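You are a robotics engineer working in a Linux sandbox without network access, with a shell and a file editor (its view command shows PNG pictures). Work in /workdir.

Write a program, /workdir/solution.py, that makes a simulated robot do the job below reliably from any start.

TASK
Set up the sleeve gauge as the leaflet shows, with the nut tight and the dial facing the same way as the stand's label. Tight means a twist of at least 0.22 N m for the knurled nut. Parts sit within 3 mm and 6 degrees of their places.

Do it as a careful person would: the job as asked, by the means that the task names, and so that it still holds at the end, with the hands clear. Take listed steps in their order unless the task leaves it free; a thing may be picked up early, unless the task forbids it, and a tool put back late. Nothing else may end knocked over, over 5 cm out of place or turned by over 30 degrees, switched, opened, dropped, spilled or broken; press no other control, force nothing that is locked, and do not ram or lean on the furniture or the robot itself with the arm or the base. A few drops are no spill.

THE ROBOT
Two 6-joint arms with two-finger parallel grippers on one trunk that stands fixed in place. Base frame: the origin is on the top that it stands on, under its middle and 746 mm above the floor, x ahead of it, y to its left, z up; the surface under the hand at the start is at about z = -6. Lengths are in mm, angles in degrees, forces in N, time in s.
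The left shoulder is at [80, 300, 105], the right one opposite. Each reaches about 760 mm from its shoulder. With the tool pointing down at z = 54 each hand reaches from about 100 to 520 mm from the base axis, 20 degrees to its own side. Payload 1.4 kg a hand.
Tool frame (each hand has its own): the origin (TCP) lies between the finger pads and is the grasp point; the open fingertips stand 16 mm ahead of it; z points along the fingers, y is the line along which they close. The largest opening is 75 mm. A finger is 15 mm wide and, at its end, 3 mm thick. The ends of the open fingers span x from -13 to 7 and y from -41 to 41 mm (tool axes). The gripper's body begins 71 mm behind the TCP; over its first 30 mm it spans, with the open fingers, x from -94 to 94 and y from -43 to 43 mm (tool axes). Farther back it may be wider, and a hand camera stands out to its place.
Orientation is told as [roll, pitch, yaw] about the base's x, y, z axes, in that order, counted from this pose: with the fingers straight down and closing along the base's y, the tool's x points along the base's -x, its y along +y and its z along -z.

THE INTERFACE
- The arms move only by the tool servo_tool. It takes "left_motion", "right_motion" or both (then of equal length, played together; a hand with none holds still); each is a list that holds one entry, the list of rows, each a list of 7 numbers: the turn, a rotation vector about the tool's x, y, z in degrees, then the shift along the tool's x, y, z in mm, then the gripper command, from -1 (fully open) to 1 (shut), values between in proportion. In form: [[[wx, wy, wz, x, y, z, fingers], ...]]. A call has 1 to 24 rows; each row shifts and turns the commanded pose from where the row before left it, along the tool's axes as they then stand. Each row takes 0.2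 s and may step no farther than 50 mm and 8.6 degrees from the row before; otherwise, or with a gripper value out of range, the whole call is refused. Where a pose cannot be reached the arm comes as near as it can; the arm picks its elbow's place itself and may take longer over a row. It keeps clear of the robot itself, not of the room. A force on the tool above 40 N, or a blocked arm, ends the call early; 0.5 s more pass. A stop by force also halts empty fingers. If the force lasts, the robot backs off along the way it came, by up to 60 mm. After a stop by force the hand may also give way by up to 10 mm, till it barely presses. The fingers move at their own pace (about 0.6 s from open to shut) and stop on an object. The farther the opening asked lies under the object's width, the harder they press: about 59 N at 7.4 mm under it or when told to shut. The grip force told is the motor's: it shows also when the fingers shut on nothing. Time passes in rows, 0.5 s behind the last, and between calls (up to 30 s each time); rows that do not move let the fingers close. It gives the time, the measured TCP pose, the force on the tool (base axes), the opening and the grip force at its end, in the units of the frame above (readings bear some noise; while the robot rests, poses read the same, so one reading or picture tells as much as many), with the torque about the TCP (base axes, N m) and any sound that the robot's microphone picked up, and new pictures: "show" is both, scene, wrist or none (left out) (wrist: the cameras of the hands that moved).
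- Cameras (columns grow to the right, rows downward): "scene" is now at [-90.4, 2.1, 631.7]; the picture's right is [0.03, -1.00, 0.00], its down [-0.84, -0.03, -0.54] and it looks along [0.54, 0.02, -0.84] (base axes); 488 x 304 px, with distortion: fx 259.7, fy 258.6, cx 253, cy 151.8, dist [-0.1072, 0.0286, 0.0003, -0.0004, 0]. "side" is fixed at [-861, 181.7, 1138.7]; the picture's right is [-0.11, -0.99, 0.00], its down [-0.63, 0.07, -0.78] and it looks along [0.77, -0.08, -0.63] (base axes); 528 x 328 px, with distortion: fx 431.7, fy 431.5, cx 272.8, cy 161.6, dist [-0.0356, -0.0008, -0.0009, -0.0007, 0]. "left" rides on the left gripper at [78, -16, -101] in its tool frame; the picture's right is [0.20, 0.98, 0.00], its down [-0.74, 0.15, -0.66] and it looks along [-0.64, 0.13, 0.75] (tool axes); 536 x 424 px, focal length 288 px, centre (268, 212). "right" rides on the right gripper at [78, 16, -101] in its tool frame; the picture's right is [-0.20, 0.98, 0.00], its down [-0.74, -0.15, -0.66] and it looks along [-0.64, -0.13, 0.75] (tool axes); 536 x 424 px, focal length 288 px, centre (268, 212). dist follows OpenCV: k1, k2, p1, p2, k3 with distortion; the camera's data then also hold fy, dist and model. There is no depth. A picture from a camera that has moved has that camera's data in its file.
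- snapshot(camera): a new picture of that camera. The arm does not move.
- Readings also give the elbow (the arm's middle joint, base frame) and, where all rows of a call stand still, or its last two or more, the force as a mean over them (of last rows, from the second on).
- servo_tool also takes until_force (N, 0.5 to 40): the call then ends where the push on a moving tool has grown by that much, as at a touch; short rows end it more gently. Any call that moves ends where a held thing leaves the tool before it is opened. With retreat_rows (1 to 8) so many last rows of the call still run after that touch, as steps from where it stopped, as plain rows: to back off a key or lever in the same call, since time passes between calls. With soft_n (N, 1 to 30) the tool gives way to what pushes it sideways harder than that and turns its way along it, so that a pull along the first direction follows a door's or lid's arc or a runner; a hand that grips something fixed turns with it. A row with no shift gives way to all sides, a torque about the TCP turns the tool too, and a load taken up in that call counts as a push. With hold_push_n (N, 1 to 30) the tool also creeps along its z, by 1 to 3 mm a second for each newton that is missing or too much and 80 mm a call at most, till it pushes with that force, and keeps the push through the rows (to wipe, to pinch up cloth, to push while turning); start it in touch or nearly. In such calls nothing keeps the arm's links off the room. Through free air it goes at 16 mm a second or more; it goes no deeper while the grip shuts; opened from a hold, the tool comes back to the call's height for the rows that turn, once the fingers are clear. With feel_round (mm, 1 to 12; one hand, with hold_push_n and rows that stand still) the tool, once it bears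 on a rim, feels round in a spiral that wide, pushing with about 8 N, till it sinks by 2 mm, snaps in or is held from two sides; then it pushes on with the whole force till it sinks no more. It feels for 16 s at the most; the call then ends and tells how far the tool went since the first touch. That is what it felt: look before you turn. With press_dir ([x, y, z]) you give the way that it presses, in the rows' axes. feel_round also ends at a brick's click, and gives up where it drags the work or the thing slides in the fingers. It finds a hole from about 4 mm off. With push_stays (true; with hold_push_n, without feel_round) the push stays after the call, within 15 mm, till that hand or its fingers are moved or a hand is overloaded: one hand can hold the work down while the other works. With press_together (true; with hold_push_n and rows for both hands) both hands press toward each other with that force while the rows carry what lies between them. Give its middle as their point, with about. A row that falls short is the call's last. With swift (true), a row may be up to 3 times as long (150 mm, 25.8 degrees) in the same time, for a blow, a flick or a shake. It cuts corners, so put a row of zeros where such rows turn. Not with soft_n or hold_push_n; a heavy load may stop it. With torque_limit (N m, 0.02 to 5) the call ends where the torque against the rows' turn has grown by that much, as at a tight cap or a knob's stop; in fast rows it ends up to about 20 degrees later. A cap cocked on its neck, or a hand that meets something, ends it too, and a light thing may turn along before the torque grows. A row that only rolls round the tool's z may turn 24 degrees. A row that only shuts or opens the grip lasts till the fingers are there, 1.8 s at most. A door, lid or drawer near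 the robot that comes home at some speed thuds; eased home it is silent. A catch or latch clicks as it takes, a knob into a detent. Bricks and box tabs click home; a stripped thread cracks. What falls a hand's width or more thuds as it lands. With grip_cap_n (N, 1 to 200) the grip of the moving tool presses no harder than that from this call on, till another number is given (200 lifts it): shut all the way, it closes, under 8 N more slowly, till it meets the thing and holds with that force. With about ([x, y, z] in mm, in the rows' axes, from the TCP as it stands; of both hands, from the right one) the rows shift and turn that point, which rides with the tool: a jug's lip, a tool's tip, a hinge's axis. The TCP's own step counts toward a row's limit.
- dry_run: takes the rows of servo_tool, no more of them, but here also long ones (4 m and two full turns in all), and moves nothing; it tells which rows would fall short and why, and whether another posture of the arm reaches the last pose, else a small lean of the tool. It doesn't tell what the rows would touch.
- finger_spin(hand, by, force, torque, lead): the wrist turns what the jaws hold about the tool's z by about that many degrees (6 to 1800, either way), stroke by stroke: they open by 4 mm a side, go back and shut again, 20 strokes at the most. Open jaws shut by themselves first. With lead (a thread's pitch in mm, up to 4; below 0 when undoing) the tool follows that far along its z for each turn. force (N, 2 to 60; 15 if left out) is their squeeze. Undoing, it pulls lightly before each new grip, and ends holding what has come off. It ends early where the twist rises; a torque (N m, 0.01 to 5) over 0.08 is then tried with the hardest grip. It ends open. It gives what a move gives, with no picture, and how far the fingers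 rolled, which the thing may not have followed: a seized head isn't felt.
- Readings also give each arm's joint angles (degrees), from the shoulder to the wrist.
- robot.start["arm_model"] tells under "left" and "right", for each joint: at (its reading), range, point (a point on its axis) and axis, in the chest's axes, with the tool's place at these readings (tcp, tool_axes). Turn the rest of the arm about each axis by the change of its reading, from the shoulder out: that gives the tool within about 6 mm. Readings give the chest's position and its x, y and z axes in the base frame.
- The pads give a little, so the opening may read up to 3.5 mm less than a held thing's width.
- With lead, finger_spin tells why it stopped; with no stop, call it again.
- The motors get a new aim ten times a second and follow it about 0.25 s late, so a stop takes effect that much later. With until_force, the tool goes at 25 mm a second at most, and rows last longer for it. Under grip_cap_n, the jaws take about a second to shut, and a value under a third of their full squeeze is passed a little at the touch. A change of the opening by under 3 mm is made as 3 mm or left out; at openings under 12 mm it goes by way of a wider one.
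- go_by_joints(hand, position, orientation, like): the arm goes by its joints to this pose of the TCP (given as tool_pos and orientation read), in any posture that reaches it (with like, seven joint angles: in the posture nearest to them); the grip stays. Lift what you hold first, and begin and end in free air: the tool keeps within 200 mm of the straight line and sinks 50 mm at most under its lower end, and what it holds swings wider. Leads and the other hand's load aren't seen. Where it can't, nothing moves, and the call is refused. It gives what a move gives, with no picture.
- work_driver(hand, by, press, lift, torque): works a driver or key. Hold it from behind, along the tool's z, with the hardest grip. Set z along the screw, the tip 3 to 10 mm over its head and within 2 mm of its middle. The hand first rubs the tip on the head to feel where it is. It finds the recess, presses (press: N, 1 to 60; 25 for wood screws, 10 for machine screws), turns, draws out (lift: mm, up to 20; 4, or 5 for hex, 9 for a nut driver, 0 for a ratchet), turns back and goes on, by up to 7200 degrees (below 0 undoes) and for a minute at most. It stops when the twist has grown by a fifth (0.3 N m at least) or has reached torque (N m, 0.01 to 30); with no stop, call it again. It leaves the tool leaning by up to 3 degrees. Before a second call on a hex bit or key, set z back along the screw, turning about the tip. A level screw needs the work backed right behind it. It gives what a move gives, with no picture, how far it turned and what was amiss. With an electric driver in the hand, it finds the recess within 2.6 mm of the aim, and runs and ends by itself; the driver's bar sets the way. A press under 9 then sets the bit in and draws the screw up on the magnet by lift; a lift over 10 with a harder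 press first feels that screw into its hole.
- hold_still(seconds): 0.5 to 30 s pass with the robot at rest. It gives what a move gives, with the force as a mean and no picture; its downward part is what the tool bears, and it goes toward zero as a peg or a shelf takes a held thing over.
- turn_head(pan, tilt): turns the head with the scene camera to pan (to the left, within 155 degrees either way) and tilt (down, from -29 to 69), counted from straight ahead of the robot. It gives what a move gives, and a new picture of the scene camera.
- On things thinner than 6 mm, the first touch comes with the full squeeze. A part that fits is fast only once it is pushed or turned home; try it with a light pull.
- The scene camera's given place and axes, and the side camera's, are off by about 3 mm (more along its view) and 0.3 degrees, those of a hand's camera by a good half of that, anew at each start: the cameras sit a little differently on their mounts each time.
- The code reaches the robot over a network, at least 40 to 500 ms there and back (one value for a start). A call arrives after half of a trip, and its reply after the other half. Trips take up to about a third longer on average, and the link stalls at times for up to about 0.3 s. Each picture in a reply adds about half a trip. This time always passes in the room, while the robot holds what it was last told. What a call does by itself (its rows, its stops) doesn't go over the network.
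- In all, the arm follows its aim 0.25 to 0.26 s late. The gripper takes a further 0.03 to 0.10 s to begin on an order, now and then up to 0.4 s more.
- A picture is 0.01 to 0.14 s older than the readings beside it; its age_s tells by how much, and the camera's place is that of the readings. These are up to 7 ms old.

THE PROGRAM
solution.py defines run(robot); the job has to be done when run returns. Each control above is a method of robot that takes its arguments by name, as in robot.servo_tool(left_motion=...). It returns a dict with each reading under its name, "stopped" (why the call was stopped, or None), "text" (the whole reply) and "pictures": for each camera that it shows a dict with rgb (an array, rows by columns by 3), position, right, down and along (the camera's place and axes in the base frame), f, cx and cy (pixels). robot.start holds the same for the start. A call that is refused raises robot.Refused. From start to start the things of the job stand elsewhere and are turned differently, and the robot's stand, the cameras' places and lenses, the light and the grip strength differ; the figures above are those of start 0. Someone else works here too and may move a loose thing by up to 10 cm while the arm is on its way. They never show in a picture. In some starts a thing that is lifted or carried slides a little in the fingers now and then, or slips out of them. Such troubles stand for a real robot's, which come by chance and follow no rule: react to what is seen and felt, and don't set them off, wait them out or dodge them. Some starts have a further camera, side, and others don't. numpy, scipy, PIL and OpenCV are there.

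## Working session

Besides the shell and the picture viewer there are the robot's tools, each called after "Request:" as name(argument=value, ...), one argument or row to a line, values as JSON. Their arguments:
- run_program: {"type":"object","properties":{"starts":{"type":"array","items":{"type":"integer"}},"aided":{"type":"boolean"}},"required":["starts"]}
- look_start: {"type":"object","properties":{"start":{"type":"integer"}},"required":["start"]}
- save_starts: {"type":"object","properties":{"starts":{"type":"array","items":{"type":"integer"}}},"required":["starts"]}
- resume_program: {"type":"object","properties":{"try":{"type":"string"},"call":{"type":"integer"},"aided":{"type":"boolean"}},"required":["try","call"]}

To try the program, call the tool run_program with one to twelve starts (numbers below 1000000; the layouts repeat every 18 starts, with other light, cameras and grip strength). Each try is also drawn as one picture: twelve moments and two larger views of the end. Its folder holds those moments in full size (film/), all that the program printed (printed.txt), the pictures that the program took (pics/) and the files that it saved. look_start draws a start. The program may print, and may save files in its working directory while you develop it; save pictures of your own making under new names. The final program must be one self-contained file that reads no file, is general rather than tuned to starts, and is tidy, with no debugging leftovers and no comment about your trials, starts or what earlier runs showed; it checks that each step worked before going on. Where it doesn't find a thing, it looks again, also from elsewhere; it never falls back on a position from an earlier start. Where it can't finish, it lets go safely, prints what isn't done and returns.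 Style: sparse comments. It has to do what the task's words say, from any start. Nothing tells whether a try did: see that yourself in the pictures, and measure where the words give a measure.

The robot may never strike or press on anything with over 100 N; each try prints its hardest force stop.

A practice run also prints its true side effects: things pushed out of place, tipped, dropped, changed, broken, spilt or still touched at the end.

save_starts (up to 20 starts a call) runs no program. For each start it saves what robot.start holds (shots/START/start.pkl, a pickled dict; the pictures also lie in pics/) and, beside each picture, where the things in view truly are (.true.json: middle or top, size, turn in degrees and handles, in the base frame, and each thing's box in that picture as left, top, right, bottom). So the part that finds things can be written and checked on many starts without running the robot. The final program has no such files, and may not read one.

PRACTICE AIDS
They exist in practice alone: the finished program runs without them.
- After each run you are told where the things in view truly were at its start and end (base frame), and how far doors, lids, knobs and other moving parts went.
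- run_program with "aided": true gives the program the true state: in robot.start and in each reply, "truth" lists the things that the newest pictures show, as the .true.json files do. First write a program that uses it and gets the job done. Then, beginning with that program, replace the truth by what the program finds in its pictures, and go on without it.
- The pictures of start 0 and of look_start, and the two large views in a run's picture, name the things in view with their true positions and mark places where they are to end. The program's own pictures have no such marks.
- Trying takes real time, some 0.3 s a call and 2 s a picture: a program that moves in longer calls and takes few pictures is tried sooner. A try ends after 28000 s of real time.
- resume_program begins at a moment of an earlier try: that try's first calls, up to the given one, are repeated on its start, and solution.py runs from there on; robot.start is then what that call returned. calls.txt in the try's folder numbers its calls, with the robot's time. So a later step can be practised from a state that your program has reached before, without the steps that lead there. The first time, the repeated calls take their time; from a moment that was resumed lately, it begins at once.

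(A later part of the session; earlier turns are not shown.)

```bash
cd /workdir && cat src/d_vision.py src/e_rig.py
```

```text
# ------------------------------------------------------------------ vision

def camera_pose(picture):
    axes = np.array([picture['right'], picture['down'], picture['along']], float).T
    u, _, vt = np.linalg.svd(axes)
    return pose(u @ vt, picture['position'])


def sample(image, uv):
    uv = np.asarray(uv, np.float32)
    grid = uv.reshape(-1, uv.shape[-2], 2)
    out = cv2.remap(image, grid, None, cv2.INTER_LINEAR, borderMode=cv2.BORDER_REPLICATE)
    return out.reshape(uv.shape[:-1] + image.shape[2:])


class View:
    """One picture, with its camera's pose and the pixels that the robot does not hide."""

    def __init__(self, picture):
        self.rgb = np.asarray(picture['rgb'], np.float32)
        self.T = camera_pose(picture)
        self.f = np.array([picture['f'], picture.get('fy', picture['f'])], float)
        self.centre = np.array([picture['cx'], picture['cy']], float) - 0.5
        self.dist = np.array(picture.get('dist', np.zeros(5)), float)
        r, g, b = np.moveaxis(16 * np.sqrt(self.rgb + 8), 2, 0)
        channels = [((r + 2 * g + b) / 4, 0.6), (1.3 * (r - g), 0.9), (1.3 * ((r + g) / 2 - b), 0.9)]
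        tone = np.dstack([cv2.GaussianBlur(c, (0, 0), blur) for c, blur in channels])
        self.du = cv2.Scharr(tone, -1, 1, 0, scale=1 / 32)
        self.dv = cv2.Scharr(tone, -1, 0, 1, scale=1 / 32)
        self.grain = float(np.median(np.sqrt((self.du ** 2 + self.dv ** 2).sum(2))))
        self.clear = np.zeros(self.rgb.shape[:2], np.uint8)
        self.clear[3:-3, 3:-3] = 1

    def response(self):
        """For eight directions, how strong an edge runs near each pixel, less the clutter round it."""
        uu, vv, uv = (cv2.GaussianBlur((a * b).sum(2), (0, 0), 0.7) for a, b in
                      ((self.du, self.du), (self.dv, self.dv), (self.du, self.dv)))
        maps = []
        for a in np.radians(every(45)):
            bias = (uu - vv) * float(np.cos(a)) + 2 * uv * float(np.sin(a))
            power = (np.sqrt(abs(uu + vv + bias) / 2) - 1.5 * np.sqrt(abs(uu + vv - bias) / 2) - 0.5).clip(0)
            maps.append(cv2.blur(cv2.dilate(power / (power + 2.5) * self.clear, np.ones((3, 3))), (3, 3)))
        clutter = cv2.blur(np.mean(maps, 0), (21, 21))
        return (100 * (maps - clutter) * self.clear).astype(np.int8).reshape(8, -1)

    def pixels(self, local):
        xy = local[..., :2] / np.maximum(local[..., 2:], 5)
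        r2 = np.minimum((xy * xy).sum(-1, keepdims=True), 3)
        return xy * (1 + self.dist[0] * r2 + self.dist[1] * r2 * r2) * self.f + self.centre

    def project(self, points):
        return self.pixels((points - self.T[:3, 3]) @ self.T[:3, :3])

    def shows(self, uv):
        u, v = np.moveaxis(np.rint(uv).astype(int), -1, 0)
        return self.clear[np.clip(v, 0, len(self.clear) - 1), np.clip(u, 0, self.clear.shape[1] - 1)] > 0

    def uncovered(self, solids, margin):
        """The clear pixels that these convex solids, given in camera axes, do not hide."""
        clear = self.clear.copy()
        for solid in solids:
            if (solid[:, 2] > 10).sum() > 2:
                uv = np.clip(self.pixels(solid[solid[:, 2] > 10]), -3000, 3000)
                hull = cv2.convexHull(np.rint(uv).astype(np.int32))
                cv2.fillConvexPoly(clear, hull, 0)
                cv2.polylines(clear, [hull], True, 0, 2 * margin)
        return clear

    def trace(self, shape, T, others=(), spacing=2.5, masked=True):
        """The model's visible edges: points, pixels, normals in the picture, weights, contrasts."""
        eye = self.T[:3, 3]
        points, tangents, weight, contrast = shape.visible(apply(inv(T), eye))
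        world = apply(T, points)
        uv = self.project(world)
        along = self.project(apply(T, points + 0.5 * tangents)) - uv
        normals = unit(np.c_[-along[:, 1], along[:, 0]])
        keep = self.shows(uv) if masked else np.ones(len(uv), bool)
        for other, at in others:
            keep[keep] = ~other.hides(apply(inv(at), world[keep]), apply(inv(at), eye), 0.7)
        keep = np.flatnonzero(keep)
        keep = keep[np.argsort(-weight[keep], kind='stable')]
        keep = keep[np.unique(np.floor(uv[keep] / spacing) @ [1, 4096], return_index=True)[1]]
        return points[keep], uv[keep], normals[keep], weight[keep], contrast[keep]

    def edges_near(self, uv, normals, contrast, reach):
        """Offsets and strengths (0 to 1) of the picture's edges along each normal."""
        s = np.arange(-reach - 0.7, reach + 1, 0.7)
        line = uv[:, None] + normals[:, None] * s[:, None]
        side = np.c_[-normals[:, 1], normals[:, 0]][:, None]
        du, dv = (sum(sample(d, line + k * side) for k in (-1.2, 0, 1.2)) / 3 for d in (self.du, self.dv))
        nu, nv = normals.T[:, :, None, None]
        rise = du * nu + dv * nv
        across = norm(rise, axis=2) * (rise[..., 0] * contrast[:, None] >= 0)
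        askew = norm(dv * nu - du * nv, axis=2)
        a, b, c = across[:, :-2], across[:, 1:-1], across[:, 2:]
        offset = s[1:-1] + 0.35 * (a - c) / np.minimum(a - 2 * b + c, -1e-6)
        power = np.maximum(b - 1.2 * askew[:, 1:-1] - 0.5 * self.grain, 0)
        strength = power / (power + 2.5 + self.grain) * ((b >= a) & (b > c) & self.shows(line[:, 1:-1]))
        strength *= (b / (ndimage.maximum_filter1d(b, 9, axis=1) + 1e-6)) ** 2
        best = np.argsort(-strength, 1)[:, :4]
        return np.take_along_axis(offset, best, 1).clip(-99, 99), np.take_along_axis(strength, best, 1)


def outline_match(views, shape, T, offsets):
    """How well the model's edges lie on the pictures' edges, for each shift of the pose T."""
    found, shown, whole = 0, 0, 1
    for view in views:
        _, uv, normals, weight, _ = view.trace(shape, T, spacing=5, masked=False)
        moves = view.project(T[:3, 3] + offsets) - view.project(T[:3, 3])
        u, v = np.moveaxis(np.rint(uv + moves[:, None]).astype(int), 2, 0)
        pixel = np.ravel_multi_index((v, u), view.clear.shape, 'clip')
        found = found + view.response[np.rint(heading(normals) / 22.5).astype(int) % 8, pixel] @ weight / 100
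        shown, whole = shown + view.clear.ravel()[pixel] @ weight, max(whole, weight.sum())
    return found / np.maximum(shown, 0.6 * whole)


def search(views, shape, poses, radius, step=3.0, count=3, level=True):
    """The best few of these poses, each shifted by up to radius."""
    line = np.arange(-(radius // step), radius // step + 1) * step
    offsets = np.array(list(itertools.product(line, line, [0] if level else line)))
    scores = np.array([outline_match(views, shape, T, offsets) for T in poses])
    found = []
    for i in np.argsort(-scores.max(1)):
        T = pose(p=offsets[scores[i].argmax()]) @ poses[i]
        if len(found) < count and all(norm(gap(T, other)) > 16 for _, other in found):
            found.append((scores[i].max(), T))
    return found


class Fit:
    """A model pulled onto the edges in some views, from a first guess with the given spread."""

    def __init__(self, views, shape, guess, spread, others=(), reach=8):
        spread = np.asarray(spread, float)
        prior = np.diag(spread ** -2.0) if spread.ndim == 1 else np.linalg.inv(spread)
        self.T, self.size = guess, norm(shape.edges[:, :3], axis=1).max()
        self.score, self.count, self.information = 0.0, 0, np.zeros((6, 6))
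        width = reach / 2
        while True:
            traces = [(view, *view.trace(shape, self.T, others)) for view in views]
            traces = [(*t, *t[0].edges_near(t[2], t[3], t[5], 2 * width + 1.5)) for t in traces if len(t[1]) > 3]
            if not traces:
                return
            for _ in range(4):
                pull = self.weigh(traces, width)
                step = np.linalg.solve(self.information + prior, pull - prior @ gap(guess, self.T))
                self.T = nudge(self.T, step)
            if width <= 0.8:
                break
            width = max(0.8, width * 0.55)
        self.weigh(traces, 1.0)
        self.score /= shape.par

    def doubt(self, view):
        """Covariance of the pose; a model that is a hair off in size is far off in range."""
        ray = np.r_[0, 0, 0, (self.T - view.T)[:3, 3] * 0.4 / self.size]
        return 2 * inv(self.information + np.eye(6) * 1e-4) + np.outer(ray, ray)

    def blend(self, view, expected, covariance):
        """The likeliest pose, given an expected one."""
        return nudge(expected, covariance @ np.linalg.solve(covariance + self.doubt(view), gap(expected, self.T)))

    def weigh(self, traces, width):
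        self.information, pull, found, total, self.count = np.zeros((6, 6)), np.zeros(6), 0.0, 0.0, 0
        for view, points, uv, normals, weight, _, offsets, strengths in traces:
            world = apply(self.T, points)
            now = view.project(world)
            slope = np.stack([((view.project(world + 0.1 * a) - now) * normals).sum(1) * 10 for a in (X, Y, Z)], 1)
            jacobian = np.c_[np.radians(np.cross(world - self.T[:3, 3], slope)), slope]
            miss = offsets - ((now - uv) * normals).sum(1, keepdims=True)
            match = strengths * np.exp(-0.5 * (miss / width) ** 2)
            share = weight[:, None] * match / (match.sum(1, keepdims=True) + 0.25)
            self.information += jacobian.T @ (jacobian * share.sum(1, keepdims=True))
            pull += jacobian.T @ (share * miss).sum(1)
            found, total = found + weight @ match.max(1), total + weight.sum()
            self.count += len(points)
        self.score = found / total
        return pull


# ------------------------------------------------------------- calibration

class Linkage:
    """One arm's kinematics with the errors that its readings do not show."""

    OFFSET, SHIFT, SAG, PLAY = slice(0, 6), slice(6, 9), slice(9, 15), 15
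    LEAN, HEIGHT, MOUNT = slice(16, 18), 18, slice(19, 25)
    SPREAD = np.r_[1, 1, 1, 3, 2, 3, [30] * 3, 0.01, 0.1, 0.15, 0.3, 0.3, 0.1, 0.1, 0.3, 0.5, 7, [0.25] * 3, [2] * 3]
    WORKING = np.array([0, 25, -10, -15, 0, 0.0])

    def __init__(self, hand, start):
        model = start['arm_model'][hand]
        self.hand, self.out = hand, 1 if hand == 'left' else -1
        self.base = pose(p=np.r_[model['point'][0][:2], 0] + start['chest position'])
        self.pedestal = pose(p=self.base[:3, 3] * [1, 1, 0])
        self.sign = np.array([-self.out, 1, 1, 1, self.out, self.out])
        self.limits = np.sort((np.array(model['range'])[REAL_JOINTS].T - ZERO) * self.sign, 0)
        self.mount = inv(self.reported(start)) @ camera_pose(start['pictures'][hand])
        self.expected, self.spread = np.zeros(len(self.SPREAD)), self.SPREAD.copy()
        self.expected[[self.SAG.start + 4, self.PLAY, self.HEIGHT]] = 0.5, -0.1, 4
        self.error = self.expected.copy()

    def reported(self, reply):
        roll, pitch, yaw = reply[f'{self.hand}_orientation']
        return pose(turn(Z * yaw) @ turn(Y * pitch) @ turn(X * roll) @ DOWN, reply[f'{self.hand}_tool_pos'])

    @property
    def footing(self):
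        return nudge(self.base, np.r_[self.error[self.LEAN], 0, 0, 0, self.error[self.HEIGHT]])

    @property
    def camera(self):
        return nudge(self.mount, self.error[self.MOUNT])

    @property
    def prior(self):
        """Precision of the expected errors; offsets and shift nearly cancel at the fingertips."""
        frames = chain(self.base, self.WORKING)
        tip = self.influence(frames, 0, 0, frames[-1][:3, 3])[3:]
        tip[:, self.SHIFT.stop:] = 0
        return np.diag(self.spread ** -2.0) + tip.T @ tip / 16

    def check_mount(self, picture):
        """Finds how the camera sits from the outline of the open fingers."""
        view = View(picture)
        view.T = self.mount
        fit = Fit([view], FINGERS, np.eye(4), [0.1, 0.1, 0.1, 2, 2, 2], reach=14)
        if fit.score > 0.5:
            self.error[self.MOUNT] = self.expected[self.MOUNT] = gap(self.mount, inv(fit.T) @ self.mount)
            self.spread[self.MOUNT] = 0.15, 0.15, 0.15, 0.4, 0.3, 0.5

    def levers(self, q, point=(-44, 0, -90)):
        """The lever of a weight on the hand about each joint, in decimetres."""
        *joints, tool = chain(self.base, q)
        hand = (tool @ [*point, 1])[..., :3]
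        return np.stack([np.cross(hand - F[..., :3, 3], F[..., :3, :3] @ axis)[..., 2]
                         for F, axis in zip(joints, AXES)], -1) / 100

    def slack(self, q, side):
        return self.error[self.OFFSET] + self.error[self.SAG] * self.levers(q) + np.eye(6)[0] * side * self.error[self.PLAY]

    def share(self, frames):
        """How much of the shift holds: it fades where it would bend the elbow by over ten degrees."""
        upper, fore = ((frames[k + 1] - frames[k])[..., :3, 3] for k in (1, 2))
        bend = np.degrees(abs((upper + fore) @ self.error[self.SHIFT]) / norm(np.cross(upper, fore), axis=-1))
        return 10 / np.fmax(bend, 10)[..., None]

    def frames(self, q, side=0):
        frames = chain(self.footing, q + self.slack(q, side))
        return pose(p=self.share(frames) * self.error[self.SHIFT]) @ frames

    def joints(self, tool, side=0):
        share = 0
        for _ in range(7):
            q = joints_for(self.footing, pose(p=-share * self.error[self.SHIFT]) @ tool)
            share, before = np.where(np.isnan(q[..., :1]), share / 2, self.share(chain(self.base, q))), share
            if np.allclose(share, before, atol=0.003):
                break
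        return q - self.slack(q - self.error[self.OFFSET], side)

    def reach(self, tool):
        """The posture for a pose, and the room that the joints have there, as read and truly."""
        q = self.joints(tool)
        return q, np.minimum(self.room(q), self.room(joints_for(self.footing, tool)) + 2)

    def room(self, q):
        """Degrees left to the nearest joint limit."""
        return np.nan_to_num(np.minimum(q - self.limits[0], self.limits[1] - q).min(-1), nan=-99)

    def influence(self, frames, levers, side, point):
        """How each error nudges a pose at this point that rides with the camera."""
        def about(axes, origins):
            return np.c_[axes, np.radians(np.cross(axes, point - origins))].T
        tool = frames[-1]
        joints = about([F[:3, :3] @ axis for F, axis in zip(frames, AXES)], np.array(frames)[:6, :3, 3])
        slide, share = np.eye(6)[:, 3:], self.share(frames)
        lost = np.outer(self.error[self.SHIFT], (frames[3] - frames[1])[:3, 3])
        kept = np.eye(3) if share == 1 else share * (np.eye(3) - lost / lost.trace())
        return np.c_[joints, slide @ kept, joints * levers, joints[:, 0] * side,
                     about([X, Y], self.base[:3, 3]), slide[:, 2],
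                     about(tool[:3, :3].T, (tool @ self.mount)[:3, 3]), slide @ tool[:3, :3]]


class Landmark:
    """Something that rests at a known height and tilt; its place and heading are estimated."""

    def __init__(self, T):
        self.T = T


class Calibration:
    """Estimates the arms' errors and the landmarks' places from all sightings so far."""

    FREE = np.eye(6)[:, 2:5]
    NOISE = np.diag([0.2, 0.2, 0.12, 0.35, 0.35, 0.35]) ** 2

    def __init__(self, arms):
        self.arms, self.sightings = arms, []

    def add(self, view, landmark, fit):
        self.sightings.append((view.arm, view.q, view.side, view.arm.levers(view.q), landmark,
                               inv(view.T) @ fit.T, inv(fit.doubt(view) + self.NOISE)))

    def solve(self, rounds=2):
        marks = list(dict.fromkeys(s[4] for s in self.sightings))
        n = len(Linkage.SPREAD)
        slots = {arm: n * i + np.arange(n) for i, arm in enumerate(self.arms)}
        slots.update({mark: 2 * n + 3 * i + np.arange(3) for i, mark in enumerate(marks)})
        for _ in range(rounds):
            H = block_diag(*[arm.prior for arm in self.arms], *[np.diag([0.01, 1e-4, 1e-4])] * len(marks))
            pull = np.zeros(len(H))
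            pull[:2 * n] = np.concatenate([arm.prior @ (arm.expected - arm.error) for arm in self.arms])
            heights = [Linkage.HEIGHT, n + Linkage.HEIGHT]
            H[np.ix_(heights, heights)] += [[1e4, -1e4], [-1e4, 1e4]]
            for arm, q, side, levers, mark, local, weight in self.sightings:
                frames = arm.frames(q, side)
                seen = frames[-1] @ arm.camera @ local
                miss = gap(seen, mark.T)
                J = np.c_[arm.influence(frames, levers, side, seen[:3, 3]), -self.FREE]
                JW = J.T @ weight / (1 + miss @ weight @ miss / 12) ** 0.7
                slot = np.r_[slots[arm], slots[mark]]
                H[np.ix_(slot, slot)] += JW @ J
                pull[slot] += JW @ miss
            step = np.linalg.solve(H, pull)
            for arm in self.arms:
                arm.error += step[slots[arm]]
            for mark in marks:
                mark.T = nudge(mark.T, self.FREE @ step[slots[mark]])
```

```bash
cd /workdir && cat src/f_arm.py src/g_room.py
```

```text
# ------------------------------------------------------------------ motion

class Arm(Linkage):
    """Drives one arm; `aim` is the commanded posture, `q` the one that is read."""

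    DRAG = np.array([0.3, 0.8, 0.5, 0.55, 0.48, 0.38])
    GIVE = np.array([0.7, 0.7, 0.7, 5.4, 5.4, 5.4])  # degrees for each kg and dm

    def __init__(self, robot, hand):
        super().__init__(hand, robot.start)
        self.robot, self.reply = robot, robot.start
        self.q = self.aim = joints_for(self.base, self.reported(robot.start))
        self.side, self.opening, self.drift = 0.0, 75.0, np.zeros(6)
        self.berth = PARK * [self.out, 1, 1, 1, 1, 1]
        self.load, self.hold, self.girth, self.barred = None, None, 0.0, np.zeros((0, 6))

    @property
    def tool(self):
        return self.frames(self.q, self.side)[-1]

    @property
    def width(self):
        return self.reply[f'{self.hand}_gripper_width']

    @property
    def parked(self):
        return np.allclose(self.aim, self.berth, atol=[3, 3, 3, 12, 5, 5])

    @property
    def twist(self):
        return self.reply[f'{self.hand}_moment'][2]

    @property
    def trim(self):
        """How far the aim has to lie from the posture when no friction holds the joints."""
        return self.drift - (self.load.mass * self.GIVE * self.levers(self.q, PAD) if self.load else 0)

    def balls(self, q, opening, links=(2, 3)):
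        frames = self.frames(q)
        groups = [(frames[-1], hand_balls(opening, self.out))] + [(frames[k], np.array(LINK_BALLS[k])) for k in links]
        return np.concatenate([apply(F, b[:, :3]) for F, b in groups], -2), np.concatenate([b[:, 3] for _, b in groups])

    def read(self, reply, aims=()):
        """Takes in a reply, and follows which side of its gear play the first joint is on."""
        motor, self.reply, self.q = self.q[0], reply, joints_for(self.base, self.reported(reply))
        for aim, drag in [(a[0], self.DRAG[0] + 0.15) for a in aims] + [(self.q[0], 0)]:
            moved = np.clip(motor, aim - drag, aim + drag) - motor
            motor += moved
            self.side = np.clip(self.side + moved / max(0.03, -self.error[self.PLAY]), -1, 1)

    def motion(self, aims):
        poses = chain(self.base, np.vstack([self.aim, *aims]))[-1]
        return {f'{self.hand}_motion': [[[*map(float, turn_of(D)), *map(float, D[:3, 3]), float(1 - self.opening / 37.5)]
                                         for D in inv(poses[:-1]) @ poses[1:]]]}

    def send(self, aims, **options):
        self.read(self.robot.servo_tool(**self.motion(aims), **options), aims)
        self.aim, load = np.array(aims[-1]), self.load
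        if load and self.width < self.girth - 6:
            load.T, load.level, self.load = self.tool @ self.hold, False, None
        if self.reply['stopped']:
            self.aim = self.q
            raise Setback(f"the {self.hand} arm {self.reply['stopped']}")
        if 'short by' in self.reply['text']:
            self.aim = self.q
            self.bar(aims[-1])
            raise Setback(f'the {self.hand} arm fell short')
        if self.load is not load:
            raise Setback(f'the {load.name} has slipped out of the fingers')

    def permits(self, postures):
        """Asks the robot whether it would go this way, and remembers where it would not."""
        path = filled(np.vstack([self.aim, *postures]), 1)
        path = path[np.linspace(0, len(path) - 1, 25).astype(int)]
        try:
            short = re.search(r'\(row (\d+)', self.robot.dry_run(**self.motion(path[1:]))['text'])
        except self.robot.Refused:
            return True
        if short:
            note('    BARRED', path[int(short[1])].round(), short[1], short.string[short.end():][:50])
            self.bar(path[int(short[1])])
        return not short

    def bar(self, q):
        self.barred = np.vstack([self.barred, q])

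    def risk(self, q, first=0):
        """Up to 1 near a barred posture."""
        return np.exp(-(((q[:, None] - self.barred[first:]) / [10, 10, 12, 12, 12, 25]) ** 2).sum(2)).max(1, initial=0)

    def follow(self, postures, pace=1.0):
        """Runs through the postures, easing in and out."""
        path = filled(np.vstack([self.aim, *postures]), 1)
        poses = chain(self.base, path)[-1]
        steps = np.diff(poses, axis=0)
        turns = np.degrees(norm(steps[:, :3, :3], axis=(1, 2))) / np.sqrt(2)
        rows = np.r_[0, np.cumsum(np.max([norm(steps[:, :3, 3], axis=1) / 30, turns / 5.4,
                                          abs(np.diff(path, axis=0)).max(1) / 6], 0))] / pace
        calls = int(rows[-1] / 23) + 1
        t = np.linspace(0, 1, int(rows[-1] / calls) + 2)[1:]
        for call in range(calls):
            at = (call + t * t * (3 - 2 * t)) * rows[-1] / calls
            self.send(np.array([np.interp(at, rows, joint) for joint in path.T]).T)

    def posture(self, tool):
        q = self.joints(tool, self.side)
        if self.room(q).min() < -3:
            raise Setback(f'the {self.hand} arm cannot reach there')
        return q

    def glide(self, tool, pace=0.4):
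        """A straight move, with the aim leading each joint by its friction."""
        start = self.tool
        way = gap(start, tool)
        self.trail([nudge(start, way * t) for t in np.linspace(0, 1, int(norm(way) / 4) + 2)[1:]], pace)

    def trail(self, tools, pace):
        path, trim = self.posture(np.array(tools)), self.trim
        lead, aims = np.clip(self.aim - self.q - trim, -self.DRAG, self.DRAG), []
        for before, q in zip([self.q, *path], path):
            lead = np.clip(lead + 5 * (q - before), -self.DRAG, self.DRAG)
            aims.append(np.clip(q + trim + lead, *self.limits))
        self.follow(aims, pace)

    def correct(self, tool, point=PAD, firmness=0.7):
        """One step toward a pose. It moves as few joints as will do, since each one stops a little off."""
        frames = self.frames(self.q, self.side)
        at = apply(frames[-1], point)
        weight = np.array([0.8, 0.8, 0.8, 1, 1, 0.6])
        J = self.influence(frames, 0, 0, at)[:, :6] * weight[:, None]
        miss = np.r_[gap(frames[-1], tool)[:3], apply(tool, point) - at] * weight
        used = np.array(list(itertools.product((0, 1), repeat=6)))[1:]
        steps = np.linalg.pinv(J * used[:, None]) @ miss * used
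        scatter = (norm(J, axis=0) * [0.09, 0.1, 0.14, 0.1, 0.08, 0.08]) ** 2
        step = steps[np.argmin(((steps @ J.T - miss) ** 2).sum(1) + used @ scatter + 0.02 * (steps ** 2).sum(1))]
        way = np.sign(step)
        step[0] -= self.error[self.PLAY] * (way[0] - self.side) * abs(way[0])
        before, trim = self.q, self.trim
        lead = self.aim - before - trim
        lead = np.where(way, way * np.clip(way * lead, 0.9 * self.DRAG, self.DRAG + firmness),
                        np.clip(lead, -0.8 * self.DRAG, 0.8 * self.DRAG))
        self.follow([np.clip(before + step + trim + lead, *self.limits)], 0.15)
        moved = np.sign(self.q - before) * (abs(self.q - before) > 0.25)
        surplus = abs(moved) * np.clip(self.aim - self.q - trim - moved * self.DRAG, -0.8, 0.8)
        self.drift = np.clip(self.drift + 0.3 * surplus, -1.2, 1.2)

    def settle(self, tool, point=PAD, tolerance=1.0, tries=12):
        """Corrects till the pose is near enough, and grows less choosy as it goes."""
        for k in range(tries):
            miss = max(norm(apply(tool, point) - apply(self.tool, point)), norm(gap(self.tool, tool)[:3]) / 1.2)
            if miss < tolerance * max(1, (k + 1) / 5):
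                return
            self.correct(tool, point)

    def grip(self, opening):
        if min(opening, 75) != self.opening or abs(self.width - self.opening) > 3:
            self.opening = min(opening, 75)
            self.send([self.aim] * 3)

    def relax(self):
        rest = self.q + self.drift / 2
        self.follow([np.clip(self.aim, rest - self.DRAG / 2, rest + self.DRAG / 2)], 0.4)

    def regain(self):
        """Sets the robot's own aim to a known pose; a stop of either arm changes it."""
        position, orientation, like = (list(map(float, self.reply[f'{self.hand}_{key}']))
                                       for key in ('tool_pos', 'orientation', 'joint angles'))
        with contextlib.suppress(self.robot.Refused):
            reply = self.robot.go_by_joints(hand=self.hand, position=position, orientation=orientation, like=like)
            self.aim, self.drift = self.q, np.zeros(6)
            self.read(reply)

    def picture(self):
        self.send([self.aim], show='wrist')
        return self.reply['pictures'][self.hand]


# ---------------------------------------------------------------- planning

PARK = np.array([30, -30, 12, -6, 0, 0.0])
GUARD = 16  # the robot keeps about this far from itself


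class Room:
    """Distance to the nearest obstacle; solids count from their top down to the table."""

    CORNER, CELL, FAR = np.array([-330, -780, 0]), 3, 78

    def __init__(self, solids, balls=(), within=None, margin=0):
        self.field = np.full((420, 520, 190), self.FAR, np.uint8) if within is None else within.field.copy()
        for solid in solids:
            low, block = self.window(solid.min(0) * [1, 1, 0] - margin, solid.max(0) + margin)
            free = np.ones(block.shape[:2], np.uint8)
            if block.size:
                cells = np.rint((solid - self.CORNER) / self.CELL - low).astype(np.int32)
                cv2.fillConvexPoly(free, cv2.convexHull(cells[:, [1, 0]].copy()), 0)
                aside = cv2.distanceTransform(free, cv2.DIST_L2, 5).clip(0, 99) * self.CELL
                above = (np.arange(block.shape[2], dtype=np.float32) * self.CELL - float(solid[:, 2].max())).clip(0)
                distance = np.sqrt(aside[..., None] ** 2 + above ** 2) + 0.5 - margin
                np.minimum(block, distance.clip(0), out=block, casting='unsafe')
        for centre, radius in zip(*balls):
            low, block = self.window(centre - radius, centre + radius)
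            cells = np.ogrid[tuple(map(slice, block.shape))]
            square = sum((i * self.CELL + d).astype(np.float32) ** 2 for i, d in zip(cells, self.CORNER + low * self.CELL - centre))
            np.minimum(block, (np.sqrt(square) - float(radius)).clip(0), out=block, casting='unsafe')

    def window(self, low, high):
        low, high = (((p - self.CORNER) / self.CELL).astype(int).clip(0) for p in (low - self.FAR, high + self.FAR))
        return low, self.field[tuple(map(slice, low, high))]

    def distance(self, points):
        cells = np.rint((points - self.CORNER) / self.CELL).astype(int)
        return self.field.ravel()[np.ravel_multi_index(np.moveaxis(cells, -1, 0), self.field.shape, 'clip')]

    def clearances(self, arm, q, opening):
        """Free space round each of the arm's balls in these postures."""
        centres, radii = arm.balls(q, opening)
        free = np.minimum(self.distance(centres), centres[..., 2]) - radii
        hand = slice(len(hand_balls(0, 0)))
        local = apply(inv(arm.frames(q)[1]), centres[:, hand])
        local[..., 2] -= local[..., 2].clip(0, LINKS[2, 2])
        from_upper_arm = norm(local, axis=-1) - radii[hand] - 48
        from_upper_arm[:, :-3] -= GUARD
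        free[:, hand] = np.minimum(free[:, hand], from_upper_arm)
        return free

    def clearance(self, arm, q):
        free = self.clearances(arm, q, arm.width).min(1)
        if arm.load:
            points = apply(arm.frames(q)[-1] @ arm.hold, arm.load.shape.edges[::len(arm.load.shape.edges) // 90, :3])
            free = np.minimum(free, np.minimum(self.distance(points), points[..., 2]).min(1))
        return free

    def route(self, arm, goal):
        """The shortest of some ways to a posture that stays clear of everything."""
        start, rise = arm.q, -np.eye(6)[1]
        ends = [(start + rise * a, goal + rise * b) for a, b in itertools.product((0, 5, 12, 22, 35), repeat=2)]
        tucked = [np.r_[q[0], PARK[1:4], 0, q[5]] for q in (start, (start + goal) / 2, goal)]
        rng = np.random.default_rng(0)
        detours = [[], tucked[1:2], tucked[::2]] + [[q] for q in tucked[1] + rng.normal(size=(12, 6)) * 22]
        routes = [np.array([start, a, *detour, b, goal]) for a, b in ends for detour in detours]
        routes.sort(key=lambda r: norm(np.diff(r, axis=0), axis=1).sum())
        margins, tight = self.clearance(arm, np.array([start, goal])), []
        known = len(arm.barred)
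        for route in routes:
            path = filled(route, 1.5)
            if arm.room(route[1:]).min() < min(0, arm.room(start)) or arm.risk(path, known).max() > 0.8:
                continue
            needed = np.minimum(margins - 3 + norm(path[:, None] - [start, goal], axis=2), 22).min(1)
            spare = (self.clearance(arm, path) - needed).min()
            if spare >= 0 and arm.permits(route[1:]):
                return route[1:]
            if -4 < spare < 0:
                tight.append((spare, route[1:]))
        for _, route in sorted(tight, key=lambda option: -option[0])[:4]:
            if arm.permits(route):
                return route
        arm.bar(goal)
        raise Setback(f'there is no clear way for the {arm.hand} arm')

    def vantage(self, arm, point, distance, earlier=(), axis=None):
        """The cost and posture of a good look at a point: unlike the earlier ones, and aslant to an axis."""
        azimuth, tilt, roll, stretch = np.random.default_rng(0).uniform((0, 0, 0, 0.9), (360, 60, 360, 1.4), (5000, 4)).T
        tools = spin(Z, azimuth) @ spin(Y, tilt) @ spin(Z, roll) @ pose(DOWN)
        sight = apply(tools, [unit([-0.45, 0.1 * arm.out, 0.9])])[:, 0]
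        eyes = point - sight * distance * stretch[:, None]
        tools[:, :3, 3] = eyes - (tools @ arm.camera)[:, :3, 3]
        q, room = arm.reach(tools)
        cost = norm((q - arm.q) * [1, 1, 1, 1, 1, 0.5], axis=1) / 90 + (angle(sight, -Z) / 35) ** 4 + 2 * stretch
        for T in earlier:
            cost += 2 * np.exp(-(angle(sight, point - T[:3, 3]) / 30) ** 2) + 0.4 * (tools @ arm.camera)[:, :3, 0] @ T[:3, 0]
        if axis is not None:
            cost += ((abs(sight @ axis) - 0.77) / 0.11) ** 2
        rays = point - sight[:, None] * np.linspace(70, distance * 0.9, 10)[:, None]
        cost += 0.2 * (25.0 - self.distance(rays).min(1)).clip(0) + 10 * arm.risk(q)
        good = np.flatnonzero(room > 4)
        good = good[self.clearances(arm, q[good], 75).min(1) > 25] if len(good) else good
        if not len(good):
            return np.inf, None
        best = good[cost[good].argmin()]
        return cost[best], q[best]

    def stations(self, arm, poses, grasps, widths, lift, margin=3.0):
        """Cost (poses by grasps) of holding a part there, with room to come straight down by lift."""
        tools = poses[:, None] @ grasps
        cost = np.full(tools.shape[:2], np.inf)
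        for width in np.unique(widths):
            where = np.nonzero((tools[..., 2, 2] < -0.25) & (abs(tools[..., 2, 1]) < 0.6) & (widths == width))
            q, room = arm.reach(up(np.array([0, lift]))[:, None] @ tools[where])
            room = room.min(0)
            where, q, room = tuple(w[room > margin] for w in where), q[0, room > margin], room[room > margin]
            if not len(room):
                continue
            T = tools[where]
            free = self.clearances(arm, q, min(width + 12, 75))
            tips, rest = free[:, :6].min(1), free[:, 6:].min(1)
            floor = apply(T, FINGERTIP)[..., 2].min(1) - abs(T[:, 2, 1]) * (width / 2 + 6)
            value = ((angle(T[:, :3, 2], -Z) / 30) ** 2 + (T[:, 2, 1] / 0.2) ** 2 + 1.5 * np.exp((margin - room) / 4)
                     + 4 * np.exp(-rest / 5) + np.exp(-tips / 3) + (q[:, 4] / 65) ** 6 + (q[:, 2].clip(None, 0) / 55) ** 6
                     + 12 * arm.risk(q))
            cost[where] = np.where((floor > margin / 2 - 1) & (tips > margin / 2 - 2.6) & (rest > margin - 3), value, np.inf)
        return cost
```

```bash
cd /workdir && cat src/h_scene.py
```

```text
# --------------------------------------------------------------- the scene

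SURVEY = np.array([[10, -20, 10, -11, -20, 55], [-45, -5, -10, -6, -5, 70], [-63, -20, 15, -11, -10, 70],
                   [-63, -20, 20, -11, 45, -105], [-35, -5, 5, -11, 30, -105], [-10, 0, 0, -6, 30, -110],
                   [-5, -10, 25, -26, 35, -105]], float)
TABLE = np.moveaxis(np.mgrid[-90:810:3, -720:720:3, 0:1][..., 0], 0, 2).astype(np.float32)
OVER = spin(Y, 180)
CLUTTER = box(350, 0, 700, 1400, 0, 100)
WALL = box(0, 336, 1600, 400, 0, 600)  # behind the leaflet


def ramp(value, low, high):
    return np.clip((value - low) / (high - low), 0, 1)


def likeness(colour, hues):
    """How much brightness, redness and yellowness (logarithms, against the table) look like a material."""
    bright, red, yellow = np.moveaxis(hues, -1, 0)
    warm = red + yellow
    black = ramp(bright, -0.4, -0.9) * ramp(warm, 0.25, 0.05)
    return {'blue': lambda: ramp(warm, -0.3, -0.5) * ramp(yellow, -0.05, -0.2),
            'red': lambda: ramp(red, 0.4, 0.7),
            'wood': lambda: ramp(warm, 0.15, 0.35) * ramp(red, 0.6, 0.4),
            'brass': lambda: ramp(yellow, 0.2, 0.6) * ramp(red, 0.6, 0.4),
            'black': lambda: np.maximum(black, 0.5 * ramp(warm, -0.1, -0.25)),
            'dial': lambda: np.maximum(black, ramp(warm, -0.03, -0.12) * ramp(bright, -0.3, 0.1)),
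            'steel': lambda: ramp(warm, -0.04, -0.18),
            'table': lambda: ramp(np.hypot(red, yellow), 0.14, 0.07)}[colour]()


class HandView(View):
    def __init__(self, arm):
        super().__init__(arm.picture())
        self.arm, self.q, self.side = arm, arm.q, arm.side
        self.clear = self.uncovered([apply(inv(arm.camera), solid) for solid in hand_solids(arm.width)], 3)
        self.place()

    def place(self):
        frames = self.arm.frames(self.q, self.side)
        self.T = frames[-1] @ self.arm.camera
        links = (self.arm.pedestal, FOOT.solids), (frames[1], UPPER_ARM)
        self.past_arm = self.uncovered([apply(inv(self.T) @ F, solid) for F, solids in links for solid in solids], 6)

    def hues(self):
        r, g, b = np.moveaxis(np.log(cv2.GaussianBlur(self.rgb, (0, 0), 1) + 10), 2, 0)
        return np.dstack([g - float(np.percentile(g[self.clear > 0], 70)), r - g, g - b])

    def looks_like(self, colour, points):
        uv = self.project(points)
        return likeness(colour, sample(self.hues, uv) - self.arm.table_hue) * sample(self.past_arm, uv), self.shows(uv)

    def worth(self, points, others=()):
        """How well the view shows these points."""
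        seen = self.shows(self.project(points))
        for shape, T in others:
            seen[seen] = ~shape.hides(apply(inv(T), points[seen]), apply(inv(T), self.T[:3, 3]))
        return seen.mean() ** 2 * 300 / norm(points.mean(0) - self.T[:3, 3])


class Scene:
    """What is known of the table, and the looking that keeps it up to date."""

    def __init__(self, robot):
        self.robot = robot
        self.arms = [Arm(robot, hand) for hand in ('left', 'right')]
        self.calibration = Calibration(self.arms)
        self.parts = catalogue()
        self.vee, self.sleeve, self.spacer, self.beam, self.washer, self.nut, self.dial = self.parts
        self.stand, self.leaflet = Thing('stand', STAND, 'blue'), Thing('leaflet', LEAFLET, None)
        self.holder, self.rest = Thing('dial holder', HOLDER, 'wood'), Thing('sleeve rest', REST, 'wood')
        self.stand.rests = [up(PLATE)]
        for part in self.parts:
            part.base = self.beam if part is self.dial else self.stand
        self.things = [self.stand, self.leaflet, self.holder, self.rest, *self.parts]
        self.views, self.fitted, self.bare, self.top = [], [], None, None
        self.feet = Shape([], MAST + [apply(arm.pedestal, solid) for arm in self.arms for solid in FOOT.solids])
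        unknown = CLUTTER + box(750, 0, 560, 1400, 0, 268) + box(750, 0, 660, 1400, 0, 170)
        guarded = [box(*arm.base[:2, 3], 72, 192, 0, 56).solids[0] for arm in self.arms] + [MAST[0] * [1, 1.1, 1.1] + X * 8]
        self.body = Room(self.feet.solids + guarded, margin=GUARD)
        self.fixed = Room(unknown.solids, within=self.body)

    def other(self, arm):
        return self.arms[arm is self.arms[0]]

    def others(self, *but):
        poses = {thing: thing.T for thing in self.things} | {a.load: a.tool @ a.hold for a in self.arms if a.load}
        return [(thing.shape, T) for thing, T in poses.items() if T is not None and thing not in but]

    def room(self, arm, *but):
        """What one arm has to keep clear of while the other one is parked."""
        loose = self.others(self.leaflet, self.stand, arm.load, *but)
        centres, radii = self.other(arm).balls(self.other(arm).berth, 75, (1, 2, 3))
        return Room([apply(T, solid) for shape, T in loose for solid in shape.solids], (centres, radii + 2 * GUARD), self.fixed)

    def move(self, arm, q):
        arm.follow(self.room(arm).route(arm, q))

    def park(self, arm):
        if not arm.parked:
            self.move(arm, arm.berth)
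            arm.regain()

    def inspect(self, point, distance, count, arms=None, earlier=(), axis=None):
        """Pictures of a point from different sides."""
        views, rooms = [], {arm: self.room(arm) for arm in arms or self.arms}
        for _ in range(count):
            eyes = [view.T for view in (*earlier, *views)]
            options = [(*room.vantage(arm, point, distance, eyes, axis), arm) for arm, room in rooms.items()]
            _, q, arm = min(options, key=lambda option: option[0] + option[2].parked)
            if q is not None:
                self.park(self.other(arm))
                self.move(arm, q)
                arm.grip(75)
                views.append(self.look(arm))
        return views

    def look(self, arm):
        self.views = self.views[-23:] + [HandView(arm)]
        return self.views[-1]

    def recalibrate(self, rounds=2):
        self.calibration.solve(rounds)
        for view in self.views:
            view.place()

    def best_views(self, views, thing, centre, count):
        points = np.vstack([circle(r * thing.radius, 8) for r in (0.4, 0.9)]) + centre
        blocks = [(self.feet, np.eye(4))] + [(LEAFLET, self.leaflet.T)] * (self.leaflet.T is not None)
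        worth = np.array([view.worth(points, blocks) for view in views])
        return [views[i] for i in np.argsort(-worth)[:count] if worth[i] > max(0.08, 0.3 * worth.max())]

    def chart(self, views, colour, height):
        """A map of the table that tells where the views show this material."""
        found, shown = 0, 0.3
        for view in views:
            like, seen = view.looks_like(colour, TABLE + Z * height)
            weight = seen * (400 / norm(TABLE - view.T[:3, 3], axis=2)) ** 2
            found, shown = found + like * weight, shown + weight
        return (found / shown).astype(np.float32)

    def map_table(self, views):
        """Notes where the table is bare, and how far its top reaches."""
        self.bare = self.chart(views, 'table', 0) > 0.3
        patches = ndimage.label(ndimage.binary_erosion(self.bare, iterations=4))[0]
        largest = patches == 1 + np.bincount(patches.ravel())[1:].argmax()
        outline = cv2.convexHull(cv2.findNonZero(largest.astype(np.uint8)))
        self.top = ndimage.binary_erosion(cv2.fillConvexPoly(np.zeros(largest.shape), outline, 1), iterations=8)

    def taken(self, *but):
        """A map of the table that tells where known things stand."""
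        mask = np.zeros(TABLE.shape[:2], np.uint8)
        for shape, T in self.others(*but) + [(self.feet, np.eye(4))]:
            for solid in shape.solids:
                cells = np.rint((apply(T, solid) - TABLE[0, 0]) / 3).astype(np.int32)
                cv2.fillConvexPoly(mask, cv2.convexHull(cells[:, [1, 0]].copy()), 1)
        return cv2.dilate(mask, np.ones((5, 5))) > 0

    def blobs(self, views, thing, count):
        """Likely places for a thing, by its colour."""
        size = np.ptp(apply(thing.rests[0], thing.shape.corners), axis=0)
        chart = self.chart(views, thing.colour, min(0.7 * size[2], 25))
        taken, blur = self.taken(thing, self.rest) | ~self.top, np.sqrt(size[0] * size[1]) / 10
        chart[taken] = 0
        chart = (cv2.GaussianBlur(chart, (0, 0), blur) - cv2.GaussianBlur(chart, (0, 0), 2.5 * blur)) * ~taken
        peaks = (chart == ndimage.maximum_filter(chart, 15)) & (chart > 0.04)
        return TABLE[peaks][np.argsort(-chart[peaks])[:count]].astype(float)

    def vacant(self, thing, T):
        """Whether there is room for a thing among the others."""
        points = apply(T, thing.inside)
        blocks = self.others(thing, self.leaflet) + [(self.feet, np.eye(4))]
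        return np.any([shape.holds(apply(inv(at), points)) for shape, at in blocks], 0).mean() < 0.35

    def judge(self, views, thing, T, spread):
        """Fits a thing in each view by itself; gives a score for edges and colour, and the fits."""
        others = [(shape, at) for shape, at in self.others(thing) if norm((at - T)[:3, 3]) < 220]
        fits = [Fit([view], thing.shape, T, spread, others) for view in views]
        counts = np.array([fit.count for fit in fits]) + 1e-6
        likes = [view.looks_like(thing.colour, apply(fit.T, thing.inside)) for view, fit in zip(views, fits)]
        colour = sum(like @ seen for like, seen in likes) / (sum(seen.sum() for _, seen in likes) + 1)
        edges = counts @ [fit.score for fit in fits] / max(counts.sum(), 40)
        return edges * min(1, 0.3 + 1.5 * colour), list(zip(views, fits))

    def locate(self, views, thing, places, rests, radius=18, spread=(1, 1, 4, 4, 4, 3)):
        """The best score, pose and fits for a thing lying in one of these ways near one of these places."""
        guesses = []
        for place in places:
            near = self.best_views(views, thing, place + Z * 15, 4)
            for k, rest in enumerate(rests * bool(near)):
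                usual = 1 if k == 0 else 0.85
                found = search(near[:3], thing.shape, flat(place, thing.headings(rest)) @ rest, radius, count=2)
                guesses += [(match * usual, usual, T, near) for match, T in found]
        best = (0, None, [])
        for _, usual, T, near in sorted(guesses, key=lambda g: -g[0])[:5]:
            fit = Fit(near, thing.shape, T, [0.01, 0.01, 5, 5, 5, 0.01], self.others(thing))
            score, fits = self.judge(near, thing, fit.T, spread)
            score *= usual * min(1, 0.5 + fit.score) * self.vacant(thing, fit.T)
            note('   ', thing.name, fit.T[:3, 3].round(), f'{heading(fit.T[:3, 0]):.0f} match joint {fit.score:.2f} n {len(near)} = {score:.2f}')
            best = max(best, (score, fit.T, fits), key=lambda b: b[0])
        return best

    def adopt(self, thing, T, fits):
        thing.T, thing.level = T, True
        for view, fit in fits:
            if fit.score > 0.33 and fit.count > 30:
                self.calibration.add(view, thing.mark, fit)
        self.recalibrate(3)
        if thing is self.sleeve and abs(T[2, 3] - thing.rests[0][2, 3]) < 1:
            self.rest.T = flat(thing.T[:3, 3] * [1, 1, 0], heading(thing.T[:3, 2]) + 90)

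    def spot_stand(self, view, place, yaws):
        """Searches one view widely, since its arm may not be calibrated yet."""
        guesses = search([view], STAND, flat(np.r_[place[:2], PLATE], yaws), 56, 4)
        fits = [Fit([view], STAND, T, [3, 3, 4, 12, 12, 12], self.others(self.stand), 12) for _, T in guesses]
        fit = max(fits, key=lambda f: f.score)
        fit.score *= min(1, fit.count / 250)
        note('    stand', view.arm.hand, fit.T[:3, 3].round(), f'{heading(fit.T[:3, 0]):.0f} match {guesses[0][0]:.2f} {fit.score:.2f}', fit.count)
        return fit

    def find_stand(self, views):
        fit = max((self.spot_stand(view, place, every(5)) for place in self.blobs(views, self.stand, 3)
                   for view in self.best_views(views, self.stand, place, 3)), key=lambda f: f.score, default=None)
        if fit is None or fit.score < 0.4:
            raise Setback('the stand is not in sight')
        self.stand.T = flat(np.r_[fit.T[:2, 3], PLATE], heading(fit.T[:3, 0]))

    def calibrate(self, views):
        """Learns the arms' errors from how the stand shows in these views."""
        stand = self.stand
        for view in self.best_views(views, stand, stand.T[:3, 3], 5):
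            fit = self.spot_stand(view, stand.T[:3, 3], heading(stand.T[:3, 0]) + np.arange(-8, 9, 4))
            if fit.score > 0.36:
                self.calibration.add(view, stand.mark, fit)
                self.recalibrate(6)

    def find_leaflet(self, views):
        """Its printed face is the one large patch that is full of edges."""
        across, along = np.mgrid[-1.2:1.3:0.3, -0.12:1.13:0.248].reshape(2, -1)
        points = np.outer(across, X * 210) + np.outer(along, [0, 162, 262]) - Y * 96
        sign = np.where((abs(across) < 1) & (abs(along - 0.5) < 0.5), 1, -0.7)
        places = np.mgrid[420:860:20, -460:470:24, 0:1].reshape(3, -1).T
        poses = flat(places[:, None], np.arange(-170, -9, 8)).reshape(-1, 4, 4)
        points, score = apply(poses, points), 0
        for view in views:
            busy = cv2.blur((np.hypot(view.du, view.dv)[..., 0] > 4 + view.grain) * view.clear * np.float32(1), (21, 21))
            uv = view.project(points)
            score = score + ((np.minimum(sample(busy, uv), 0.3) - 0.15) * view.shows(uv)) @ sign
        T, outline = poses[score.argmax()], Shape(LEAFLET.edges, [])
        views = [view for view in views if len(view.trace(outline, T)[0]) > 30]
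        if views:
            T = search(views, outline, T @ spin(Z, np.arange(-12, 13, 2)), 48, 4)[0][1]
            fit = Fit(views, outline, T, [0.01, 0.01, 2, 8, 8, 0.01])
            note('    leaflet', score.max(), fit.score, gap(poses[score.argmax()], fit.T))
            self.leaflet.T = fit.T

    def sweep(self):
        """Pictures of the whole table."""
        views = []
        for arm in self.arms:
            self.park(self.other(arm))
            for q in SURVEY * [arm.out, 1, 1, 1, arm.out, arm.out]:
                self.move(arm, q)
                views.append(self.look(arm))
            uvs = [(view, view.project(TABLE[70:200:3, 110:370:3])) for view in views[-len(SURVEY):]]
            arm.table_hue = np.median(np.vstack([sample(v.hues, uv)[v.shows(uv)] for v, uv in uvs]), 0) * [0, 1, 1]
        self.map_table(views)
        return views

    def look_round(self, views):
        """Adds pictures of the places round the stand that these views show poorly."""
        for point in apply(self.stand.T, circle(1, 10) * [330, 220, 0]):
            if max(view.worth(circle(50, 8) + point) for view in views) < 0.6 and self.body.distance(point) > 10:
                views += self.inspect(point, 330, 1)
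        self.map_table(views)

    def take_stock(self, views):
        """Looks for the things that are not known yet; tells whether all are known then."""
        things = self.beam, self.holder, self.spacer, self.sleeve, self.dial, self.vee, self.nut
        for thing in things:
            if thing.T is None:
                places = [p for p in self.blobs(views, thing, 7) if norm(p - self.stand.T[:3, 3]) < 480]
                score, T, fits = self.locate(views, thing, places, thing.rests[:2], max(18, thing.radius / 2))
                if score > (0.3 if len(fits) > 1 else 0.4):
                    self.adopt(thing, T, fits)
        return all(thing.T is not None for thing in things)

    def survey(self):
        for arm in self.arms:
            if arm.reply is self.robot.start:
                arm.check_mount(arm.reply['pictures'][arm.hand])
                arm.follow([np.r_[arm.q[0], PARK[1:]], arm.berth])
                arm.regain()
        views = self.sweep()
        self.find_stand(views)
        for arm in self.arms:
            self.calibrate([view for view in views if view.arm is arm])
        self.map_table(views)
        self.find_leaflet(views)
        solids = STAND.moved(self.stand.T).solids
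        if self.leaflet.T is not None:
            solids += (LEAFLET + WALL).moved(self.leaflet.T).solids
        if not self.take_stock(views):
            self.fixed = Room(solids + CLUTTER.solids, within=self.body)
            self.look_round(views)
            self.take_stock(views)
        self.fixed = Room(solids, within=self.body)
        for arm in self.arms[::-1]:
            self.calibrate(self.inspect(apply(self.stand.T, Z * 20), 230, 3, [arm]))
        return True

    def sight(self, view, thing, doubt=1.0):
        """Measures a thing afresh where it is expected; gives its pose as this view has it."""
        spread, others = np.array([0.3, 0.3, 2, 3, 3, 1.2]) * doubt, self.others(thing)
        fits = [Fit([view], thing.shape, thing.T, spread * scale, others, reach) for scale, reach in ((0.4, 5), (1, 12))]
        if max(fit.score for fit in fits) < 0.36:
            for _, T in search([view], thing.shape, [thing.T], 20, 2):
                fits.append(Fit([view], thing.shape, T, spread * 2, others, 12))
                fits[-1].score -= 0.06
        fit = max(fits, key=lambda f: f.score)
        note('    sight', thing.name, f'{fit.score:.2f} n{fit.count}', gap(thing.T, fit.T), 'WIDE' * (fits.index(fit) > 1))
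        if fit.score < 0.25 or fit.count < 25:
            return None
        if not thing.level:
            return fit.blend(view, thing.T, np.eye(6))
        local = inv(view.T) @ fit.T
        self.calibration.add(view, thing.mark, fit)
        self.recalibrate()
        fit.T = view.T @ local
        miss = gap(thing.T, fit.T)
        surprise = miss @ np.linalg.solve(fit.doubt(view) + Calibration.NOISE, miss)
        return fit.blend(view, thing.T, max(3, surprise / 6) * Calibration.NOISE)

    def leads(self, part):
        """Places where a part may be: where it was last, then what ever wider looks suggest."""
        if part is self.washer and part.T is None and self.holder.T is not None:
            part.T = self.holder.T @ shift(40, 0, 25)
        if part.T is not None:
            last = part.T[:3, 3]
            yield last, not part.level
            views = self.inspect(last, 360, 2)
            score, T, _ = self.locate(views, part, self.blobs(views, part, 6), part.rests)
            if score > 0.2:
                yield T[:3, 3], False
        views = self.sweep()
        self.look_round(views)
        places = self.blobs(views, part, 8)
        score, T, _ = self.locate(views, part, places, part.rests)
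        if score > 0.2:
            yield T[:3, 3], False
        for place in places[:4]:
            yield place + Z * 20, True

    def locate_askew(self, views, part, place):
        """As locate, for a part that may lean in any way."""
        rng = np.random.default_rng(0)
        poses = pose(Rotation.from_quat(rng.normal(size=(300 if part.round else 2500, 4))).as_matrix(), place)
        poses = list(poses) + [part.T] * (part.T is not None)
        for radius, step, count, scatter in ((20, 4, 14, 7), (8, 4, 6, 3), (4, 2, 4, 0)):
            found = [T for _, T in search(views, part.shape, poses, radius, step, count, level=False)]
            poses = found + [nudge(T, np.r_[d, 0, 0, 0]) for T in found for d in rng.normal(size=(60, 3)) * scatter]
        fit = max((Fit(views, part.shape, T, [5] * 6, self.others(part)) for T in found),
                  key=lambda f: f.score * self.vacant(part, f.T))
        note('    askew', part.name, fit.T[:3, 3], fit.T[:3, 2], fit.score, self.judge(views, part, fit.T, [2] * 6)[0])
        return self.judge(views, part, fit.T, [2] * 6)[0] * self.vacant(part, fit.T), fit.T

    def vote(self, view, part, T):
        """From 2 where a view shows the nut or the dial to lie like this, to -2 where it is turned over."""
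        facing = unit((view.T - T)[:3, 3]) @ T[:3, 2]
        if part is self.nut:
            scores = [max(Fit([view], part.shape, side @ up(h), [0.5, 0.5, 0.5, 3, 3, 3], self.others(part), 6).score
                          for h in (-3, 0, 3)) for side in (T, T @ OVER)]
            return np.clip((scores[0] - scores[1]) / 0.05, -2, 2) * (abs(facing) < 0.93)
        blank, numerals = (view.project(apply(T, np.vstack([circle(r, 30, 9 * np.sign(facing)) for r in radii])))
                           for radii in ((6, 8), (12, 15, 18, 21)))
        numerals = numerals[view.shows(numerals)]
        if abs(facing) < 0.45 or len(numerals) < 40:
            return 0
        grey = np.log(cv2.GaussianBlur(view.rgb.mean(2), (0, 0), 0.7) + 25)
        specks = cv2.morphologyEx(grey, cv2.MORPH_BLACKHAT, np.ones((7, 7)))
        ink = np.percentile(sample(specks, numerals), 85) - 1.4 * np.percentile(sample(specks, blank), 70)
        white = np.median(sample(view.hues, numerals)[:, 0])
        return np.sign(facing) * (2.8 * ramp(ink, 0.008, 0.032) + 1.2 * ramp(white, -1.2, -0.6) - 2)

    def turned_over(self, views, part, T):
        """The nut and the dial look much the same from both sides, so this looks again while in doubt."""
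        if part not in (self.nut, self.dial):
            return False
        votes = [self.vote(view, part, T) for view in views]
        for _ in range(3):
            if abs(sum(votes)) < 2.5:
                more = self.inspect(T[:3, 3], 170, 1, earlier=views, axis=T[:3, 2])
                views, votes = views + more, votes + [self.vote(view, part, T) for view in more]
        note('    votes', part.name, np.array(votes))
        return sum(votes) < 0

    def find(self, part):
        """Makes sure of a part's pose by a close look from two sides."""
        for n, (place, askew) in enumerate(self.leads(part)):
            if not (views := self.inspect(place, 210, 2)):
                continue
            rests = part.rests
            if part.T is not None and part.level:
                rests = [shift(*-part.T[:2, 3], 0) @ part.T] + rests
            score, T, fits = self.locate(views, part, [place * [1, 1, 0]], rests, 24)
            if askew:
                tilted_score, tilted = self.locate_askew(views + self.inspect(place, 260, 1, earlier=views), part, place)
                if tilted_score > max(0.42, score + 0.08):
                    part.T, part.level = tilted, False
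                    if self.turned_over(views, part, tilted):
                        part.T = Fit(views, part.shape, tilted @ OVER, [3] * 6, self.others(part)).T
                    return True
            if score > max(0.38 - 0.03 * n, 0.31):
                part.T = T
                if self.turned_over(views, part, T):
                    T = T @ OVER
                    fits = self.judge(views, part, T, (1, 1, 4, 4, 4, 3))[1]
                self.adopt(part, T, fits)
                return True
        raise Setback(f'the {part.name} is not in sight')
```

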